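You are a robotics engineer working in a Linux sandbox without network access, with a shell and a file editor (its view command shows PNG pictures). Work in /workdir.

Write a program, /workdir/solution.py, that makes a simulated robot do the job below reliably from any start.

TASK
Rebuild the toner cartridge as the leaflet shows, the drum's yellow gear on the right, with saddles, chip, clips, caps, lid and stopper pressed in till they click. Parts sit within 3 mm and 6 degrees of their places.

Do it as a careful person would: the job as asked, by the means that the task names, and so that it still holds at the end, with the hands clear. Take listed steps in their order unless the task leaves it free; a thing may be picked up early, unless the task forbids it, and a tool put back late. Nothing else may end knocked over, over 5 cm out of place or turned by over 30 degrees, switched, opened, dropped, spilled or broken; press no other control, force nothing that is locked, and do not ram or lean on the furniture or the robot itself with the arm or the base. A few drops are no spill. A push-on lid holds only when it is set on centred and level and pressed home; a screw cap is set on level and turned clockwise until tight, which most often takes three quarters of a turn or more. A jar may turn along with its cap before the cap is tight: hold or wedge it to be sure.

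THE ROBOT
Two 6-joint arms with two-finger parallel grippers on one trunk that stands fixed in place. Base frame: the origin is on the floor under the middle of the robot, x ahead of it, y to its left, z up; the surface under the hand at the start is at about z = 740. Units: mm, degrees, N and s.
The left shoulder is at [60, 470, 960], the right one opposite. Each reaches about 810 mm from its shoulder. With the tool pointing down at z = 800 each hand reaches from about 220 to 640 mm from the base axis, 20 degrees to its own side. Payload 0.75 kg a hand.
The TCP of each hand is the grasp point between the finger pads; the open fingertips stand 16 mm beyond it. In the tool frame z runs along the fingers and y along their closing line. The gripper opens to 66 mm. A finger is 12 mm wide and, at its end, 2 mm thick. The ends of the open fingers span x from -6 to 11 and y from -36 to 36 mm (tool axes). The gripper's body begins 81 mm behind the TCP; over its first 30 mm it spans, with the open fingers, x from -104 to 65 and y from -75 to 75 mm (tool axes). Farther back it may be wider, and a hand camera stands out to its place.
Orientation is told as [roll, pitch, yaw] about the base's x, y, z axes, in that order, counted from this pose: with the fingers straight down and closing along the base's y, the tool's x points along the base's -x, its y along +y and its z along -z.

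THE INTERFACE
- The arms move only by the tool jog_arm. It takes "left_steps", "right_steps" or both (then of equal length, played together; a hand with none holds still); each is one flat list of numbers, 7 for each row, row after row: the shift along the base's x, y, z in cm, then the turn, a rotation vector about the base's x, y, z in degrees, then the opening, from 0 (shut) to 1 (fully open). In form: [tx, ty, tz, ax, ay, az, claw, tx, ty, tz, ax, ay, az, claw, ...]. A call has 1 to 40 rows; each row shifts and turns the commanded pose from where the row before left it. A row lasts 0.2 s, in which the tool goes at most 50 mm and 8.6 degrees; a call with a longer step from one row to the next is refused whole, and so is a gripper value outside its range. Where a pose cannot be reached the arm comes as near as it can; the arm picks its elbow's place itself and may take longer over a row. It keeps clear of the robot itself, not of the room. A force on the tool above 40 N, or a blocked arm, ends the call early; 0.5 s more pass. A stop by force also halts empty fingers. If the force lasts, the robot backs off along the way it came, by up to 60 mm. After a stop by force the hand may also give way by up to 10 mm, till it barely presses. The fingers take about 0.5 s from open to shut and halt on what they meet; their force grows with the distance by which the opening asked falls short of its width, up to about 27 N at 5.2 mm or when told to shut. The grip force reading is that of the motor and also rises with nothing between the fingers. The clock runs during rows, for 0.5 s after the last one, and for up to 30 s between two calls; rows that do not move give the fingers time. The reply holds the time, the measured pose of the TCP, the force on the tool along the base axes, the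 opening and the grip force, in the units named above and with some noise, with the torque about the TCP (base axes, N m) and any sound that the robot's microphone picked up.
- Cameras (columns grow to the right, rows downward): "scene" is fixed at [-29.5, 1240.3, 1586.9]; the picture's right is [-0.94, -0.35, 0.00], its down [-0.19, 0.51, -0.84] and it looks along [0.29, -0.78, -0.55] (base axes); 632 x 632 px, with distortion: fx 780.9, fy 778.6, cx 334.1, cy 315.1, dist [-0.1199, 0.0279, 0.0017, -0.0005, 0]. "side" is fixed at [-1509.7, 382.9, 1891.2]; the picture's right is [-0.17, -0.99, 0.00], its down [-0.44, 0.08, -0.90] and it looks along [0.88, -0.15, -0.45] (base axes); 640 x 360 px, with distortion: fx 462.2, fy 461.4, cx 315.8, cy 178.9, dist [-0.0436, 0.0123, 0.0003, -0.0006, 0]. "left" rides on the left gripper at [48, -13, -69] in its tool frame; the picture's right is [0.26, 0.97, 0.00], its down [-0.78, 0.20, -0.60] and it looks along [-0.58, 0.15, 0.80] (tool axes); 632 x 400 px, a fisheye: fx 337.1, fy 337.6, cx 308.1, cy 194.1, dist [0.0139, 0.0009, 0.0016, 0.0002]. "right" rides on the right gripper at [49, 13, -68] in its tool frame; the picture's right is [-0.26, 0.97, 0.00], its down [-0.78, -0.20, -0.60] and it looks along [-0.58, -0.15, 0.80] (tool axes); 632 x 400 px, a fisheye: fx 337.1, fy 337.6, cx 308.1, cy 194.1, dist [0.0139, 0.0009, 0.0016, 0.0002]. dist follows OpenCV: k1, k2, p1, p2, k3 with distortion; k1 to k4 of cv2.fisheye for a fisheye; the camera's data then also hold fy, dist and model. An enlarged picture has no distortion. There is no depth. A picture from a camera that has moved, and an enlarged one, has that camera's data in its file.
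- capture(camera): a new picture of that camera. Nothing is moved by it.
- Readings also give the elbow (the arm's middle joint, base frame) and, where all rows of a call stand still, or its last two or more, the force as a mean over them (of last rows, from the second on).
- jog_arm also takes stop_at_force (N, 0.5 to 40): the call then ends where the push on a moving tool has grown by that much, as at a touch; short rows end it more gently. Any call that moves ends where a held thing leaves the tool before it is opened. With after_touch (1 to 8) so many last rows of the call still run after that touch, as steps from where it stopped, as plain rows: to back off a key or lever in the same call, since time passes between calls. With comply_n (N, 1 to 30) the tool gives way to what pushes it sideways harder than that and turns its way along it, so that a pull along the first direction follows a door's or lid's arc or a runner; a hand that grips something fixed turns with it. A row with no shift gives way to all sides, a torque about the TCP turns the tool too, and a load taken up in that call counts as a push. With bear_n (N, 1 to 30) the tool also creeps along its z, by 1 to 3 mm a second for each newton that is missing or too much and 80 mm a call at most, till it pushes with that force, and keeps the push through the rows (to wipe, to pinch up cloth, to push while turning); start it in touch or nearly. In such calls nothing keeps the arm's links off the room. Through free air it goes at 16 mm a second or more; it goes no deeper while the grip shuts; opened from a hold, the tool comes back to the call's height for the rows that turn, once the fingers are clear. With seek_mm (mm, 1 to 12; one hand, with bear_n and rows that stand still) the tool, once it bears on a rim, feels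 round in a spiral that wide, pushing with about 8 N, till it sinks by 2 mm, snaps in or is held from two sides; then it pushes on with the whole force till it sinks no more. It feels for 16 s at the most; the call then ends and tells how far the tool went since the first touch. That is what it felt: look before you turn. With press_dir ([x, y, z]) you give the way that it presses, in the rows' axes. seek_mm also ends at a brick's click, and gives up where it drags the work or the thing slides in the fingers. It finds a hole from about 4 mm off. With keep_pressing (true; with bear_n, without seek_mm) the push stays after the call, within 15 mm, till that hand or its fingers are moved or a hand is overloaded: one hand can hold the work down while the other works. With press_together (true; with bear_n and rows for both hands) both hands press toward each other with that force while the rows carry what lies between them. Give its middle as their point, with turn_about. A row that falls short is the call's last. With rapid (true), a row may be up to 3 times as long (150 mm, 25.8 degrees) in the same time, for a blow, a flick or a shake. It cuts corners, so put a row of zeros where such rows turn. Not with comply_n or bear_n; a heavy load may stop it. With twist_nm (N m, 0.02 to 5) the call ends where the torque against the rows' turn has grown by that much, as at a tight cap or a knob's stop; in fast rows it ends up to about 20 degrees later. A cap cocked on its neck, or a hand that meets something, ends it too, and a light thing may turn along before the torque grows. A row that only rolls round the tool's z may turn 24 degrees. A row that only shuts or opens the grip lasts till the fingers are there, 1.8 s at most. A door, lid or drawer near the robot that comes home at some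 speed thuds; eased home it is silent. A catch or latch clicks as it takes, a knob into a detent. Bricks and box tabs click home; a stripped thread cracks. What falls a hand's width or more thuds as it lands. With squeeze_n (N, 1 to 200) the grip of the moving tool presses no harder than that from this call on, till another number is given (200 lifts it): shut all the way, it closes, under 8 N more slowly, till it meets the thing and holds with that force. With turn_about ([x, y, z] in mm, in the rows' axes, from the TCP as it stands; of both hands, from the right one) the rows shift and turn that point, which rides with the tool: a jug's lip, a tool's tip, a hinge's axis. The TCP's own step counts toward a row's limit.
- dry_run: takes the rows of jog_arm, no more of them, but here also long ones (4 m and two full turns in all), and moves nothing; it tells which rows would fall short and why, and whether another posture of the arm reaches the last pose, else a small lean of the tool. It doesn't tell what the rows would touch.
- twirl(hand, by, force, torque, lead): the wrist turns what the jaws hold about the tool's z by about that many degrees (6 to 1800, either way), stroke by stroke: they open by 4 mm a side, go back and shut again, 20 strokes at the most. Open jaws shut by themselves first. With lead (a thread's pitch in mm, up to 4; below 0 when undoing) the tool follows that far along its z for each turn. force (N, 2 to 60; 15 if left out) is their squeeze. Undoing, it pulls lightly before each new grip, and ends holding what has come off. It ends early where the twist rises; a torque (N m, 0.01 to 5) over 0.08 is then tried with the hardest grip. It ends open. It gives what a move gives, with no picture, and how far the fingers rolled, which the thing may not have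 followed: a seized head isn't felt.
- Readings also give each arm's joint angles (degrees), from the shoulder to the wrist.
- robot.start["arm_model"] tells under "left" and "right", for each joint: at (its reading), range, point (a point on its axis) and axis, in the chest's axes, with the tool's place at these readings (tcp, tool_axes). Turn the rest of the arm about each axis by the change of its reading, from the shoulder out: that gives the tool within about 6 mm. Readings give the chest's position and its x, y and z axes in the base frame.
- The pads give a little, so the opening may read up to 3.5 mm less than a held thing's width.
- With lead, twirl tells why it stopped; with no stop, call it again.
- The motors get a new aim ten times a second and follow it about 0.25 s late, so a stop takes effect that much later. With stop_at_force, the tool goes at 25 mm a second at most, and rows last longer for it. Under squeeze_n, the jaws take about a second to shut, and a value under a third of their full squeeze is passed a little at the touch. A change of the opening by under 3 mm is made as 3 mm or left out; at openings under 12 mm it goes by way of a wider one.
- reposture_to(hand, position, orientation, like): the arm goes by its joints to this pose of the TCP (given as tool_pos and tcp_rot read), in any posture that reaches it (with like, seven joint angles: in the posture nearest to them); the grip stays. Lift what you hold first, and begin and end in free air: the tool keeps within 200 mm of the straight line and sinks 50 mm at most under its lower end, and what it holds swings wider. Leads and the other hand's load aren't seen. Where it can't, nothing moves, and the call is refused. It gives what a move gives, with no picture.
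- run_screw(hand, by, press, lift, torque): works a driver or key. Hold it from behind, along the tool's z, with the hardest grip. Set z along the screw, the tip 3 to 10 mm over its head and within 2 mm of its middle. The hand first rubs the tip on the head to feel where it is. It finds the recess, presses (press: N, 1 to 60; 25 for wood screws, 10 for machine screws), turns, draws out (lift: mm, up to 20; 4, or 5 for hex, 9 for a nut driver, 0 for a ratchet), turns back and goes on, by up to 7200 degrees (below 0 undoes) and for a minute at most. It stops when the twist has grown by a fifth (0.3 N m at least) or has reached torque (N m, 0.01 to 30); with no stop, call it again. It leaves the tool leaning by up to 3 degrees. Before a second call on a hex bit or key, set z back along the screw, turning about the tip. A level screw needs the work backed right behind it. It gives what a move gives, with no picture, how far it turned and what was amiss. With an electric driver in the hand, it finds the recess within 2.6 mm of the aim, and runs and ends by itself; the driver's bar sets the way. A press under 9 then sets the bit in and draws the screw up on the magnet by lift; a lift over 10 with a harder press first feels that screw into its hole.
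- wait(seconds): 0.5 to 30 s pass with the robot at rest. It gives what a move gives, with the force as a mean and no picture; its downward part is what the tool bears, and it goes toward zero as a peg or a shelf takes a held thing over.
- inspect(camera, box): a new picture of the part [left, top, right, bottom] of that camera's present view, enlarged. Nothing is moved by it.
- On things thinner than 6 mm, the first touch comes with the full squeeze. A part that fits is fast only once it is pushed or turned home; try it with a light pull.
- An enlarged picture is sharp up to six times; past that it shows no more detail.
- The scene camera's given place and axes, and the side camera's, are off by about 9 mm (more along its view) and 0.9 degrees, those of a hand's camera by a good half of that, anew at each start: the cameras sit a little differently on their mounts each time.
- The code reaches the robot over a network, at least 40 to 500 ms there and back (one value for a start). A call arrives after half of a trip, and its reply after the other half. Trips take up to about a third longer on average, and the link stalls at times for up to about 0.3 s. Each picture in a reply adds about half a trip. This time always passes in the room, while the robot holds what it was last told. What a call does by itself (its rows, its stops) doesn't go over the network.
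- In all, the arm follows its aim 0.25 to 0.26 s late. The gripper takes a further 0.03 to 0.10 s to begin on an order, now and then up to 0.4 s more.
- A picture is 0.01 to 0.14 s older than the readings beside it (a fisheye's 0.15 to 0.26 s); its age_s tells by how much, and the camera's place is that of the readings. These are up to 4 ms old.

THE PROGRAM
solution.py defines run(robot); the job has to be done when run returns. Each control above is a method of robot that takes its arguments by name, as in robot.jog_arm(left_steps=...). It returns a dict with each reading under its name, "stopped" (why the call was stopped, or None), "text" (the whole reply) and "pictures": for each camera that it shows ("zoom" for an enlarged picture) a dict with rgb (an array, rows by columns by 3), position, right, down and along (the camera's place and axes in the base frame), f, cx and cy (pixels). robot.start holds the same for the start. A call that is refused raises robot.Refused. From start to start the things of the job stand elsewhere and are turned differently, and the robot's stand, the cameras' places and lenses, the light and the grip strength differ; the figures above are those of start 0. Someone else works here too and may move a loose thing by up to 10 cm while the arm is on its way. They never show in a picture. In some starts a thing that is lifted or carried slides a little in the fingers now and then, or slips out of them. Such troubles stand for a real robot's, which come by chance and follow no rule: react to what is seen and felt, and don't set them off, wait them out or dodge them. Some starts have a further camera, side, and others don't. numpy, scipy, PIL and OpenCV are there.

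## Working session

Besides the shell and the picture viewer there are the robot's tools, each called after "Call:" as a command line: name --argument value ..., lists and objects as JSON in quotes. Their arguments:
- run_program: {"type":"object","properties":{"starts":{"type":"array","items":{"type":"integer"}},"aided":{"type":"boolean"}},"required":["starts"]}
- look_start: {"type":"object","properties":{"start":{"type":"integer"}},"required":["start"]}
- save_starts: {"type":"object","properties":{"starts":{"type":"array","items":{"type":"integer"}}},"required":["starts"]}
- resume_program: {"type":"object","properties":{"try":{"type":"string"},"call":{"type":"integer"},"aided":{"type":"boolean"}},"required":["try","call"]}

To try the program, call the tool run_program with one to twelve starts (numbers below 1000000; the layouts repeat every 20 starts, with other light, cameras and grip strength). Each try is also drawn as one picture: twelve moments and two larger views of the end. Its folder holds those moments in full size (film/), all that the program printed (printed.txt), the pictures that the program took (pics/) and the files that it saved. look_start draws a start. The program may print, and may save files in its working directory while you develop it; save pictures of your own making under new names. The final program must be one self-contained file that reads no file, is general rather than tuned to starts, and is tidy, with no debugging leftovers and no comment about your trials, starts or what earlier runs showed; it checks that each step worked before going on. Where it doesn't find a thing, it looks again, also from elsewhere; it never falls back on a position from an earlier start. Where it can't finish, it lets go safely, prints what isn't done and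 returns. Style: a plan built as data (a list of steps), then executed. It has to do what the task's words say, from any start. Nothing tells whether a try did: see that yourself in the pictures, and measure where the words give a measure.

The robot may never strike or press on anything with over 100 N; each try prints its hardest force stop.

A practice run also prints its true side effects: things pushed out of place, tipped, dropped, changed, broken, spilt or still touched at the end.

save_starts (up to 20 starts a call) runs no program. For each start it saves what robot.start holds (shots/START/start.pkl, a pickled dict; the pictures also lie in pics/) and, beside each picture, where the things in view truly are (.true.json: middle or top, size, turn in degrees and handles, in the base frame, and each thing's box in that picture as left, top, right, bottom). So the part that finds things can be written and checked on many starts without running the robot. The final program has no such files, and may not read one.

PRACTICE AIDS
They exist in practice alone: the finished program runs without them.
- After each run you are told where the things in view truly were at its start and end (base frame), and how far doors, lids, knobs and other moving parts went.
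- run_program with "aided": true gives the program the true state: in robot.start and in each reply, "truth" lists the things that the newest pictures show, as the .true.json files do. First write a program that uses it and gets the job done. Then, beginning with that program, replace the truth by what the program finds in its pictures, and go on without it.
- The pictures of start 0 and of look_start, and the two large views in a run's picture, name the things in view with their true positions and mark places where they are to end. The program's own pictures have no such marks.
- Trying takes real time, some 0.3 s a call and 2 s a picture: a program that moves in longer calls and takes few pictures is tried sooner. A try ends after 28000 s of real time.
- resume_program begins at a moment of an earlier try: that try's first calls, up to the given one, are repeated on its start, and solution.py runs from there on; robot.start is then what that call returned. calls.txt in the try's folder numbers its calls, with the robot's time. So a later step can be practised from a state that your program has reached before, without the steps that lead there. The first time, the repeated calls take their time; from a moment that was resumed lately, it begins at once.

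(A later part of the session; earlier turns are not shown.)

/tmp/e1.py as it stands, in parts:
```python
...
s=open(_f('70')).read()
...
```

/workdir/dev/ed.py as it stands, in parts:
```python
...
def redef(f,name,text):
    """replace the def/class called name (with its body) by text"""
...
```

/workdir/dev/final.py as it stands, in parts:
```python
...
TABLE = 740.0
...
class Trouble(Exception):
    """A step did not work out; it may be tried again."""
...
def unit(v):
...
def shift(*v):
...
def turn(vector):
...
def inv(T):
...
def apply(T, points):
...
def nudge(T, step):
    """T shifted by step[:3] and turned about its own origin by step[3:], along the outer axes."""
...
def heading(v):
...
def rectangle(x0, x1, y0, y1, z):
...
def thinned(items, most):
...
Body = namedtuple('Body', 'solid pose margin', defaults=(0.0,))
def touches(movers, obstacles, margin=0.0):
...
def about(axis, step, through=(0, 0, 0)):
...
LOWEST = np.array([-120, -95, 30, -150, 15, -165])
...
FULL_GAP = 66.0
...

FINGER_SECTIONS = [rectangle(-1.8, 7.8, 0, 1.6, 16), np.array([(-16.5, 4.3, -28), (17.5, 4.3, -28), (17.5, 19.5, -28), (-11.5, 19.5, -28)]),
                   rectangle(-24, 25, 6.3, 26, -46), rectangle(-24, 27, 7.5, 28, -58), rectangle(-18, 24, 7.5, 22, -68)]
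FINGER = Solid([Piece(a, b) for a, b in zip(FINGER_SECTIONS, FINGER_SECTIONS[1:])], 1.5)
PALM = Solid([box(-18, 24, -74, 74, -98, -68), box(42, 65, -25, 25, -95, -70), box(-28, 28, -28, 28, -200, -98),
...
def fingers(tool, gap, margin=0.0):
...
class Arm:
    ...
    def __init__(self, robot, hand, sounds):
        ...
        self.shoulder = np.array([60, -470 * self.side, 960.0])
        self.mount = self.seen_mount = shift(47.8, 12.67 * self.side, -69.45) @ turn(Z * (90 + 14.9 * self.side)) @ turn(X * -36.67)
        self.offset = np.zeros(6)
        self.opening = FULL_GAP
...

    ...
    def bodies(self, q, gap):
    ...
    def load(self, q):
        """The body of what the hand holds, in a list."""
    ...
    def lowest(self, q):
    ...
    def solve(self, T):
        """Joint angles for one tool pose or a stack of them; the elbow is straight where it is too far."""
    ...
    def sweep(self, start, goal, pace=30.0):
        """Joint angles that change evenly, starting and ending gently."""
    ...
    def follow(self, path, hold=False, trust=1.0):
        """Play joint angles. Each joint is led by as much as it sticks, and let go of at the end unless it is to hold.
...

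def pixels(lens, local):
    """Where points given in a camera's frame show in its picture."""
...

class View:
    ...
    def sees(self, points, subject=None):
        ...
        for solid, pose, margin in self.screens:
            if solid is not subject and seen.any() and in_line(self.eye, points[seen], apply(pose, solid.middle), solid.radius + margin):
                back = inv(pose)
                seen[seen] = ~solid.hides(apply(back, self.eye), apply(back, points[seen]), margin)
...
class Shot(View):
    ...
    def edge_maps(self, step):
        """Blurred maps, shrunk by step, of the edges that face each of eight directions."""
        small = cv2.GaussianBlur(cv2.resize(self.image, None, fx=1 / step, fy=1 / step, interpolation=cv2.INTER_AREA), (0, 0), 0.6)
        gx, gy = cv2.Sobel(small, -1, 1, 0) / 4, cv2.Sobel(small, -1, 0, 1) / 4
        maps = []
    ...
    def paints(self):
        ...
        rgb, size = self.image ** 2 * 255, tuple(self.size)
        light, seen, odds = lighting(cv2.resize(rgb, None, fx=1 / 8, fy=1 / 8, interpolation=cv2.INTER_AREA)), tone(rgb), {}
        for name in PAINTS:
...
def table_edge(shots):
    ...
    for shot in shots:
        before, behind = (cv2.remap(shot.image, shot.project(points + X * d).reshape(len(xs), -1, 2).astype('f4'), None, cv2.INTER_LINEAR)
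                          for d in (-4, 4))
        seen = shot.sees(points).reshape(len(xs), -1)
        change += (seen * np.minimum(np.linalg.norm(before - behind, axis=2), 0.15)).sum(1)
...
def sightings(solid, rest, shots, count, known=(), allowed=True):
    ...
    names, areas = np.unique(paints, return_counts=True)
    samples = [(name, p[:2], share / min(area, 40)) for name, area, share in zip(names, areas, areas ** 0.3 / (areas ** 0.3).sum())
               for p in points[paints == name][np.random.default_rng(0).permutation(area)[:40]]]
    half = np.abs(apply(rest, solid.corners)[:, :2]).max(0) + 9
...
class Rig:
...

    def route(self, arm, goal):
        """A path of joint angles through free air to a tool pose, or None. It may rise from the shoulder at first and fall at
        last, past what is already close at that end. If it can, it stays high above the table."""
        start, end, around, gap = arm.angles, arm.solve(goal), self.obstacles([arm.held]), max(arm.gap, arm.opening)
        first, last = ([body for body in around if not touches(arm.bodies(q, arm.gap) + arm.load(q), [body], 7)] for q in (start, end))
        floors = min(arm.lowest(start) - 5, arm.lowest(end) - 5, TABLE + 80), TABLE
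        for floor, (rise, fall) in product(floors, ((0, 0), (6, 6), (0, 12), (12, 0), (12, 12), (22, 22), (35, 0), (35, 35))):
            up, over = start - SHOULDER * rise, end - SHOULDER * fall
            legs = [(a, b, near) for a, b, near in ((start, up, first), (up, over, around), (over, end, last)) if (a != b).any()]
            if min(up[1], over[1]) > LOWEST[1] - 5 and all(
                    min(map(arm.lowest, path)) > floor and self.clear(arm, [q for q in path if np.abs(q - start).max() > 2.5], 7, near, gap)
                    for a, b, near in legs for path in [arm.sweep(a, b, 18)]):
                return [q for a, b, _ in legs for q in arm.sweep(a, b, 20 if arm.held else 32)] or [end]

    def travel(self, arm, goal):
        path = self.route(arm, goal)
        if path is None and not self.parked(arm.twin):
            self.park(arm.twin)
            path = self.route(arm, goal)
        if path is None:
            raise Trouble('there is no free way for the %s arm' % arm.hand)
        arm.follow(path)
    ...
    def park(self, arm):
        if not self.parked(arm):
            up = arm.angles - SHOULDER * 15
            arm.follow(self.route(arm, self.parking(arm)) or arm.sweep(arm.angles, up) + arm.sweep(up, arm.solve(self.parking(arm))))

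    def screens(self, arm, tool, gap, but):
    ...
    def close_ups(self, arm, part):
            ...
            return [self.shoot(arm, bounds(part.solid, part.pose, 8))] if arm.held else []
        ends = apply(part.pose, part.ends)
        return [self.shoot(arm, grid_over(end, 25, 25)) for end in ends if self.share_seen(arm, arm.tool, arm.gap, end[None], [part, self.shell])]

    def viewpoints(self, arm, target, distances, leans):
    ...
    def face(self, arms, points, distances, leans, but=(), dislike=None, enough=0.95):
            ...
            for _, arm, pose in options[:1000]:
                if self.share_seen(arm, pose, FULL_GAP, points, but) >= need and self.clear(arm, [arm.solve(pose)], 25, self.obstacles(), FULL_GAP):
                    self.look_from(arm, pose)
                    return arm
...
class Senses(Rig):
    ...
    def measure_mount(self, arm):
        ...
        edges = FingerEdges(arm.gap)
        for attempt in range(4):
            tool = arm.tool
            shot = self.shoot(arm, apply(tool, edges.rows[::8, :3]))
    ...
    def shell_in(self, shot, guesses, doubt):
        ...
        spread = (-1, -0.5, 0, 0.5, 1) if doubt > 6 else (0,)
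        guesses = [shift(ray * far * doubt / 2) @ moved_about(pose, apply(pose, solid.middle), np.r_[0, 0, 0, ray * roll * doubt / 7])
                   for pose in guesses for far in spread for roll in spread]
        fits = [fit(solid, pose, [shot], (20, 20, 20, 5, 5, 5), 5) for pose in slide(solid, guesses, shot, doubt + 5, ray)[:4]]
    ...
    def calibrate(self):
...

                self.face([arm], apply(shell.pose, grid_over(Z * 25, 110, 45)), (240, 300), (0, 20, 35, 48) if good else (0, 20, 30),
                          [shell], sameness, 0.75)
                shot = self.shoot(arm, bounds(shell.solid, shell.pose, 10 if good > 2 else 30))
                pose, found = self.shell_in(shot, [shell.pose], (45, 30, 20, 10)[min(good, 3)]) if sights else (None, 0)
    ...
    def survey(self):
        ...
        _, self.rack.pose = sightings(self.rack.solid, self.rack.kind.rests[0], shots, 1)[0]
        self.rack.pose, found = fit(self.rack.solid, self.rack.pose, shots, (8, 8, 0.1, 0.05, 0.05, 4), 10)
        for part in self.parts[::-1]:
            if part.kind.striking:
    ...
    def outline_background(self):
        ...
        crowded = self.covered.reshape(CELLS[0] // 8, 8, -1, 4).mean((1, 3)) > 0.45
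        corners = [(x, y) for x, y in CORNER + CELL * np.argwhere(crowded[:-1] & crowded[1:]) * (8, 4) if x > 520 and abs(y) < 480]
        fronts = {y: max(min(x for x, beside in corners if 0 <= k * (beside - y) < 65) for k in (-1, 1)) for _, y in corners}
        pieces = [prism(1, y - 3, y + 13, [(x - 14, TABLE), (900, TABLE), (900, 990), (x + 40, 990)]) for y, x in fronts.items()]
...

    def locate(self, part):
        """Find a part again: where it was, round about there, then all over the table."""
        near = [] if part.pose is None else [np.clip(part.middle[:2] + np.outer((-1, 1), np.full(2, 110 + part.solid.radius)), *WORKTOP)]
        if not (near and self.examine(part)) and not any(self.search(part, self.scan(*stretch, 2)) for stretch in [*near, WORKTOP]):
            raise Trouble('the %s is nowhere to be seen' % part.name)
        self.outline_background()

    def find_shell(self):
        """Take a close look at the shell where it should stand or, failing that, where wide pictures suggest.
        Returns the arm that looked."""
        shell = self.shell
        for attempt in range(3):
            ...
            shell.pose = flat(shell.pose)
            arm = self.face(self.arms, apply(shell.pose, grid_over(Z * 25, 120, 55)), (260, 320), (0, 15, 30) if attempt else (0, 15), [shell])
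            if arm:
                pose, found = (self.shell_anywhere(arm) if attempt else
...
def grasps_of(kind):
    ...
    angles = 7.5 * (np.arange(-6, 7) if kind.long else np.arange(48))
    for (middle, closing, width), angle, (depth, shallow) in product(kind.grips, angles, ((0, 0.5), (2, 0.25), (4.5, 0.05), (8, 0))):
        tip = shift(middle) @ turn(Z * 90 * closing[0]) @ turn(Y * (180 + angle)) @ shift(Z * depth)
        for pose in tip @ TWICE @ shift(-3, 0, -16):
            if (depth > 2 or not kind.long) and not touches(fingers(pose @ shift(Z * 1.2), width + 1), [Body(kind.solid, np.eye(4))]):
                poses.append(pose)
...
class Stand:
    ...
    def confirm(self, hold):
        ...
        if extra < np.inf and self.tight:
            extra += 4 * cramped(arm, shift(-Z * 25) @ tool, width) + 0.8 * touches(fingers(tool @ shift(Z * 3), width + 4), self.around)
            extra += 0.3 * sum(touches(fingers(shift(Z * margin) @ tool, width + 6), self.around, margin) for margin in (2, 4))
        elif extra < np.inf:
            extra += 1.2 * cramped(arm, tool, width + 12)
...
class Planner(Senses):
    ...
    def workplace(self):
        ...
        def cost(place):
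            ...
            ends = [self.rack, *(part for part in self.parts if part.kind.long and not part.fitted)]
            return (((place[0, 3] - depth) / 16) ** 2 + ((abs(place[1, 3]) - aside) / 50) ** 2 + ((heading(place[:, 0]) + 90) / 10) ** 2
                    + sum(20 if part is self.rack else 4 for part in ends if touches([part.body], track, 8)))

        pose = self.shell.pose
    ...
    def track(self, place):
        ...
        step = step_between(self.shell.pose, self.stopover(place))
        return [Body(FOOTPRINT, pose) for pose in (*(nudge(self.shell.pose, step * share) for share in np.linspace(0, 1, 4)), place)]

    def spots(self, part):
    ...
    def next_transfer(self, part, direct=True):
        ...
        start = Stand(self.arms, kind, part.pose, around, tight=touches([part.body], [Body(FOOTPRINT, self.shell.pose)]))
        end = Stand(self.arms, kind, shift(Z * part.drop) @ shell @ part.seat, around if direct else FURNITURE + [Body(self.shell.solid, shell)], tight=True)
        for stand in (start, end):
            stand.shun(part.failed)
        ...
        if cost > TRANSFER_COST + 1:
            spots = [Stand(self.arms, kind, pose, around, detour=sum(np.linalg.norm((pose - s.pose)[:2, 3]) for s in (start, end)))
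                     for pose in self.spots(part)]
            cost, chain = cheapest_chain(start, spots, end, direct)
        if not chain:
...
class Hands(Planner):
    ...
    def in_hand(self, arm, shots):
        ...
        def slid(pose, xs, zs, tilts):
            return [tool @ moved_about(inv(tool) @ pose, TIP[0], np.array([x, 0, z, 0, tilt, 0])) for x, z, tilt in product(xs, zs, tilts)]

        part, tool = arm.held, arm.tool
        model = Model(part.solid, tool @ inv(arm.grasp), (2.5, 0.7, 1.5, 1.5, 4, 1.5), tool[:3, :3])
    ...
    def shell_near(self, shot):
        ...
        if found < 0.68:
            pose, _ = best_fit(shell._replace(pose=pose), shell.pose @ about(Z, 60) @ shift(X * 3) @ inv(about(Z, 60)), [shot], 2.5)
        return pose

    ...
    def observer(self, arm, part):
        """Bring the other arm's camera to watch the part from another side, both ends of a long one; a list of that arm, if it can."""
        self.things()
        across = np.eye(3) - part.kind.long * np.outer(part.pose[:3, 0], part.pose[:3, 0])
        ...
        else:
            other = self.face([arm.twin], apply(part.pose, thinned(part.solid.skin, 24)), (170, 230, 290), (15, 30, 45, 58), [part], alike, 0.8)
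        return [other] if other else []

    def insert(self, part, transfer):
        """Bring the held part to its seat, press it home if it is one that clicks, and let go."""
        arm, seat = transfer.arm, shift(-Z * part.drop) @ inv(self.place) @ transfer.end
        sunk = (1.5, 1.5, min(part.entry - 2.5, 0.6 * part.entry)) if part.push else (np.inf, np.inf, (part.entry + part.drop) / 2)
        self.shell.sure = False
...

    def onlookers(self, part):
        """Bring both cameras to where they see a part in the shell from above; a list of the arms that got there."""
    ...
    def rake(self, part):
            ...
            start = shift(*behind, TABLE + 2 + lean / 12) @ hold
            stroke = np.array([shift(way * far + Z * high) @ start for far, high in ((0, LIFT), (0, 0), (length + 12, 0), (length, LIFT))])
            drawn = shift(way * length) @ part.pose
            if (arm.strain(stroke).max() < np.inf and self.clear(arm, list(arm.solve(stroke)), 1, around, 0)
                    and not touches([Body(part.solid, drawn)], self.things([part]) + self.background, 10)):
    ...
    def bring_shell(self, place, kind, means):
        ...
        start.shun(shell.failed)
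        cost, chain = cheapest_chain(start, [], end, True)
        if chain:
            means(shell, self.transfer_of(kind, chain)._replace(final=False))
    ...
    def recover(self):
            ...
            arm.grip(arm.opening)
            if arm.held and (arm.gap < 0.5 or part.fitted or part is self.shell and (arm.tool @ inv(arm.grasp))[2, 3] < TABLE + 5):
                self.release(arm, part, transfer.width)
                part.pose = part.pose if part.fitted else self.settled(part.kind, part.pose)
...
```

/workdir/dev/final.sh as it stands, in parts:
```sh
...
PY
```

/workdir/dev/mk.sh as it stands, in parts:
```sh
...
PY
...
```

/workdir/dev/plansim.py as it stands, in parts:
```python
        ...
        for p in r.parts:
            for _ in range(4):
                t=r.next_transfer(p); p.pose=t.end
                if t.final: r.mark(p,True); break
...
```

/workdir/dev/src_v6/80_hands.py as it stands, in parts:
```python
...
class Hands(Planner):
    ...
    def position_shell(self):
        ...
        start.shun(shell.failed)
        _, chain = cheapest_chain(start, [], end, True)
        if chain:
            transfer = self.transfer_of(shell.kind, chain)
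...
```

```bash
cd /workdir; export OMP_NUM_THREADS=1 OPENBLAS_NUM_THREADS=1; python3 - <<'E'
exec(open('/workdir/dev/ed.py').read())
sub('40','''FINGER_SECTIONS = [rectangle(-1.8, 7.8, 0, 1.6, 16), np.array([(-16.5, 4.3, -28), (17.5, 4.3, -28), (17.5, 19.5, -28), (-11.5, 19.5, -28)]),
''','''FINGER_SECTIONS = [rectangle(-1.8, 7.8, 0, 1.6, 16),
                   np.array([(-16.5, 4.3, -28), (17.5, 4.3, -28), (17.5, 19.5, -28), (-11.5, 19.5, -28)]),
''')
sub('40','''        self.mount = self.seen_mount = shift(47.8, 12.67 * self.side, -69.45) @ turn(Z * (90 + 14.9 * self.side)) @ turn(X * -36.67)
''','''        self.mount = shift(47.8, 12.67 * self.side, -69.45) @ turn(Z * (90 + 14.9 * self.side)) @ turn(X * -36.67)
        self.seen_mount = self.mount
''')
sub('50','''            if solid is not subject and seen.any() and in_line(self.eye, points[seen], apply(pose, solid.middle), solid.radius + margin):
''','''            centre = apply(pose, solid.middle)
            if solid is not subject and seen.any() and in_line(self.eye, points[seen], centre, solid.radius + margin):
''')
sub('50','''        small = cv2.GaussianBlur(cv2.resize(self.image, None, fx=1 / step, fy=1 / step, interpolation=cv2.INTER_AREA), (0, 0), 0.6)
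''','''        small = cv2.GaussianBlur(shrunk(self.image, step), (0, 0), 0.6)
''')
sub('50','''lighting(cv2.resize(rgb, None, fx=1 / 8, fy=1 / 8, interpolation=cv2.INTER_AREA)), tone''','''lighting(shrunk(rgb, 8)), tone''')
sub('50','''def pixels(lens, local):''','''def shrunk(image, times):
    return cv2.resize(image, None, fx=1 / times, fy=1 / times, interpolation=cv2.INTER_AREA)


def pixels(lens, local):''')
sub('50','''        before, behind = (cv2.remap(shot.image, shot.project(points + X * d).reshape(len(xs), -1, 2).astype('f4'), None, cv2.INTER_LINEAR)
                          for d in (-4, 4))
''','''        sides = (shot.project(points + X * d).reshape(len(xs), -1, 2).astype('f4') for d in (-4, 4))
        before, behind = (cv2.remap(shot.image, uv, None, cv2.INTER_LINEAR) for uv in sides)
''')
sub('50','''    samples = [(name, p[:2], share / min(area, 40)) for name, area, share in zip(names, areas, areas ** 0.3 / (areas ** 0.3).sum())
''','''    shares = areas ** 0.3 / (areas ** 0.3).sum()
    samples = [(name, p[:2], share / min(area, 40)) for name, area, share in zip(names, areas, shares)
''')
redef('60','route','''
    def route(self, arm, goal):
        """A path of joint angles through free air to a tool pose, or None. It may rise from the shoulder at first and fall at
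        last, past what is already close at that end. If it can, it stays high above the table."""
        def not_close_at(q):
            return [body for body in around if not touches(arm.bodies(q, arm.gap) + arm.load(q), [body], 7)]

        def free(path, obstacles, floor):
            beyond = [q for q in path if np.abs(q - start).max() > 2.5]
            return min(map(arm.lowest, path)) > floor and self.clear(arm, beyond, 7, obstacles, max(arm.gap, arm.opening))

        start, end, around = arm.angles, arm.solve(goal), self.obstacles([arm.held])
        first, last = not_close_at(start), not_close_at(end)
        floors = min(arm.lowest(start) - 5, arm.lowest(end) - 5, TABLE + 80), TABLE
        for floor, (rise, fall) in product(floors, ((0, 0), (6, 6), (0, 12), (12, 0), (12, 12), (22, 22), (35, 0), (35, 35))):
            up, over = start - SHOULDER * rise, end - SHOULDER * fall
            legs = [(a, b, near) for a, b, near in ((start, up, first), (up, over, around), (over, end, last)) if (a != b).any()]
            if min(up[1], over[1]) > LOWEST[1] - 5 and all(free(arm.sweep(a, b, 18), near, floor) for a, b, near in legs):
                LOG('      fits route', floor, rise, fall)
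                return [q for a, b, _ in legs for q in arm.sweep(a, b, 20 if arm.held else 32)] or [end]
''')
sub('60','''            up = arm.angles - SHOULDER * 15
            arm.follow(self.route(arm, self.parking(arm)) or arm.sweep(arm.angles, up) + arm.sweep(up, arm.solve(self.parking(arm))))
''','''            up, goal = arm.angles - SHOULDER * 15, self.parking(arm)
            arm.follow(self.route(arm, goal) or arm.sweep(arm.angles, up) + arm.sweep(up, arm.solve(goal)))
''')
sub('60','''        ends = apply(part.pose, part.ends)
        return [self.shoot(arm, grid_over(end, 25, 25)) for end in ends if self.share_seen(arm, arm.tool, arm.gap, end[None], [part, self.shell])]
''','''        return [self.shoot(arm, grid_over(end, 25, 25)) for end in apply(part.pose, part.ends)
                if self.share_seen(arm, arm.tool, arm.gap, end[None], [part, self.shell])]
''')
sub('60','''                if self.share_seen(arm, pose, FULL_GAP, points, but) >= need and self.clear(arm, [arm.solve(pose)], 25, self.obstacles(), FULL_GAP):
''','''                if (self.share_seen(arm, pose, FULL_GAP, points, but) >= need
                        and self.clear(arm, [arm.solve(pose)], 25, self.obstacles(), FULL_GAP)):
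''')
sub('70','''        for attempt in range(4):
            tool = arm.tool''','''        for _ in range(4):
            tool = arm.tool''')
sub('70','''        guesses = [shift(ray * far * doubt / 2) @ moved_about(pose, apply(pose, solid.middle), np.r_[0, 0, 0, ray * roll * doubt / 7])
''','''        guesses = [moved_about(pose, apply(pose, solid.middle), np.r_[ray * far / 2, ray * roll / 7] * doubt)
''')
sub('70','''                self.face([arm], apply(shell.pose, grid_over(Z * 25, 110, 45)), (240, 300), (0, 20, 35, 48) if good else (0, 20, 30),
                          [shell], sameness, 0.75)
''','''                leans = (0, 20, 35, 48) if good else (0, 20, 30)
                self.face([arm], apply(shell.pose, grid_over(Z * 25, 110, 45)), (240, 300), leans, [shell], sameness, 0.75)
''')
sub('70','''        self.rack.pose, found = fit(self.rack.solid, self.rack.pose, shots, (8, 8, 0.1, 0.05, 0.05, 4), 10)
        LOG('edge', self.edge, 'rack', self.rack.middle, found)''','''        self.rack.pose, _ = fit(self.rack.solid, self.rack.pose, shots, (8, 8, 0.1, 0.05, 0.05, 4), 10)
        LOG('edge', self.edge, 'rack', self.rack.middle, _)''')
sub('70','''        corners = [(x, y) for x, y in CORNER + CELL * np.argwhere(crowded[:-1] & crowded[1:]) * (8, 4) if x > 520 and abs(y) < 480]
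''','''        corners = CORNER + CELL * np.argwhere(crowded[:-1] & crowded[1:]) * (8, 4)
        corners = [(x, y) for x, y in corners if x > 520 and abs(y) < 480]
''')
redef('70','locate','''
    def locate(self, part):
        """Find a part again: where it was, round about there, then all over the table."""
        stretches, reach = [WORKTOP], 110 + part.solid.radius
        if part.pose is not None:
            stretches.insert(0, np.clip(part.middle[:2] + [[-reach], [reach]], *WORKTOP))
        if part.pose is None or not self.examine(part):
            if not any(self.search(part, self.scan(*stretch, 2)) for stretch in stretches):
                raise Trouble('the %s is nowhere to be seen' % part.name)
        self.outline_background()
''')
sub('70','''            arm = self.face(self.arms, apply(shell.pose, grid_over(Z * 25, 120, 55)), (260, 320), (0, 15, 30) if attempt else (0, 15), [shell])
''','''            leans = (0, 15, 30) if attempt else (0, 15)
            arm = self.face(self.arms, apply(shell.pose, grid_over(Z * 25, 120, 55)), (260, 320), leans, [shell])
''')
sub('75','''    for (middle, closing, width), angle, (depth, shallow) in product(kind.grips, angles, ((0, 0.5), (2, 0.25), (4.5, 0.05), (8, 0))):
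''','''    depths, thing = ((0, 0.5), (2, 0.25), (4.5, 0.05), (8, 0)), [Body(kind.solid, np.eye(4))]
    for (middle, closing, width), angle, (depth, shallow) in product(kind.grips, angles, depths):
''')
sub('75','''width + 1), [Body(kind.solid, np.eye(4))]):''','''width + 1), thing):''')
sub('75','''            extra += 4 * cramped(arm, shift(-Z * 25) @ tool, width) + 0.8 * touches(fingers(tool @ shift(Z * 3), width + 4), self.around)
''','''            extra += 4 * cramped(arm, shift(-Z * 25) @ tool, width)
            extra += 0.8 * touches(fingers(tool @ shift(Z * 3), width + 4), self.around)
''')
sub('75','''            return (((place[0, 3] - depth) / 16) ** 2 + ((abs(place[1, 3]) - aside) / 50) ** 2 + ((heading(place[:, 0]) + 90) / 10) ** 2
                    + sum(20 if part is self.rack else 4 for part in ends if touches([part.body], track, 8)))
''','''            off = np.array([place[0, 3] - depth, abs(place[1, 3]) - aside, heading(place[:, 0]) + 90]) / (16, 50, 10)
            return off @ off + sum(20 if part is self.rack else 4 for part in ends if touches([part.body], track, 8))
''')
sub('75','''        return [Body(FOOTPRINT, pose) for pose in (*(nudge(self.shell.pose, step * share) for share in np.linspace(0, 1, 4)), place)]
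''','''        poses = [nudge(self.shell.pose, step * share) for share in np.linspace(0, 1, 4)]
        return [Body(FOOTPRINT, pose) for pose in poses + [place]]
''')
sub('75','''        end = Stand(self.arms, kind, shift(Z * part.drop) @ shell @ part.seat, around if direct else FURNITURE + [Body(self.shell.solid, shell)], tight=True)
''','''        by_then = around if direct else FURNITURE + [Body(self.shell.solid, shell)]
        end = Stand(self.arms, kind, shift(Z * part.drop) @ shell @ part.seat, by_then, tight=True)
''')
sub('75','''            spots = [Stand(self.arms, kind, pose, around, detour=sum(np.linalg.norm((pose - s.pose)[:2, 3]) for s in (start, end)))
                     for pose in self.spots(part)]
''','''            ends = np.array([start.pose[:2, 3], end.pose[:2, 3]])
            spots = [Stand(self.arms, kind, pose, around, detour=np.linalg.norm(ends - pose[:2, 3], axis=1).sum())
                     for pose in self.spots(part)]
''')
sub('80','''            return [tool @ moved_about(inv(tool) @ pose, TIP[0], np.array([x, 0, z, 0, tilt, 0])) for x, z, tilt in product(xs, zs, tilts)]
''','''            return [tool @ moved_about(inv(tool) @ pose, TIP[0], np.array([x, 0, z, 0, tilt, 0]))
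                    for x, z, tilt in product(xs, zs, tilts)]
''')
sub('80','''            pose, _ = best_fit(shell._replace(pose=pose), shell.pose @ about(Z, 60) @ shift(X * 3) @ inv(about(Z, 60)), [shot], 2.5)
''','''            beside = shell.pose @ about(Z, 60) @ shift(X * 3) @ inv(about(Z, 60))
            pose, _ = best_fit(shell._replace(pose=pose), beside, [shot], 2.5)
''')
sub('80','''        """Bring the other arm's camera to watch the part from another side, both ends of a long one; a list of that arm, if it can."""
''','''        """Bring the other arm's camera to watch the part from another side, both ends of a long one.
        Returns a list of that arm, empty if it finds no such view."""
''')
sub('80','''            other = self.face([arm.twin], apply(part.pose, thinned(part.solid.skin, 24)), (170, 230, 290), (15, 30, 45, 58), [part], alike, 0.8)
''','''            skin = apply(part.pose, thinned(part.solid.skin, 24))
            other = self.face([arm.twin], skin, (170, 230, 290), (15, 30, 45, 58), [part], alike, 0.8)
''')
sub('80','''(1.5, 1.5, min(part.entry - 2.5, 0.6 * part.entry)) if part.push else (np.inf, np.inf, (part.entry + part.drop) / 2)''','''(1.5, 1.5, min(entry - 2.5, 0.6 * entry)) if part.push else (np.inf, np.inf, (entry + drop) / 2)''')
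import re,glob
f=glob.glob('/workdir/dev/src/80*')[0]; s=open(f).read()
a=s.index('    def insert('); b=s.index('    def onlookers(')
body=s[a:b].replace('part.entry','entry').replace('part.drop','drop').replace('''        arm, seat = transfer.arm, shift(-Z * drop) @ inv(self.place) @ transfer.end
''','''        arm, entry, drop = transfer.arm, part.entry, part.drop
        seat = shift(-Z * drop) @ inv(self.place) @ transfer.end
''')
open(f,'w').write(s[:a]+body+s[b:])
sub('80','''            stroke = np.array([shift(way * far + Z * high) @ start for far, high in ((0, LIFT), (0, 0), (length + 12, 0), (length, LIFT))])
''','''            stroke = np.array([shift(way * far + Z * high) @ start
                               for far, high in ((0, LIFT), (0, 0), (length + 12, 0), (length, LIFT))])
''')
sub('80','''            if arm.held and (arm.gap < 0.5 or part.fitted or part is self.shell and (arm.tool @ inv(arm.grasp))[2, 3] < TABLE + 5):
''','''            standing = arm.held is self.shell and (arm.tool @ inv(arm.grasp))[2, 3] < TABLE + 5
            if arm.held and (arm.gap < 0.5 or part.fitted or standing):
''')
sub('80','''        cost, chain = cheapest_chain(start, [], end, True)
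        LOG('bring shell', cost,''','''        _, chain = cheapest_chain(start, [], end, True)
        LOG('bring shell', _,''')
E
dev/final.sh dev/final.py; awk 'length>130{print FNR": "$0}' dev/final.py; dev/mk.sh 17; python3 dev/smoke.py x; python3 - <<'E'
exec(open('/workdir/dev/lib.py').read())
P=shift(1,2,3)@turn([10,20,30]); ray=unit(np.array([1,2,3.])); m=np.array([4,5,6.]); 
print(np.abs(shift(ray*.5*30/2)@moved_about(P,m,np.r_[0,0,0,ray*.5*30/7])-moved_about(P,m,np.r_[ray*.5/2,ray*.5/7]*30)).max())
print(np.clip(np.array([400.,500])+[[-150],[150]],*WORKTOP))
E
```

```text
2023 lines; longest 130
2136 solution.py
8.881784197001252e-16
[[250. 350.]
 [550. 580.]]
```

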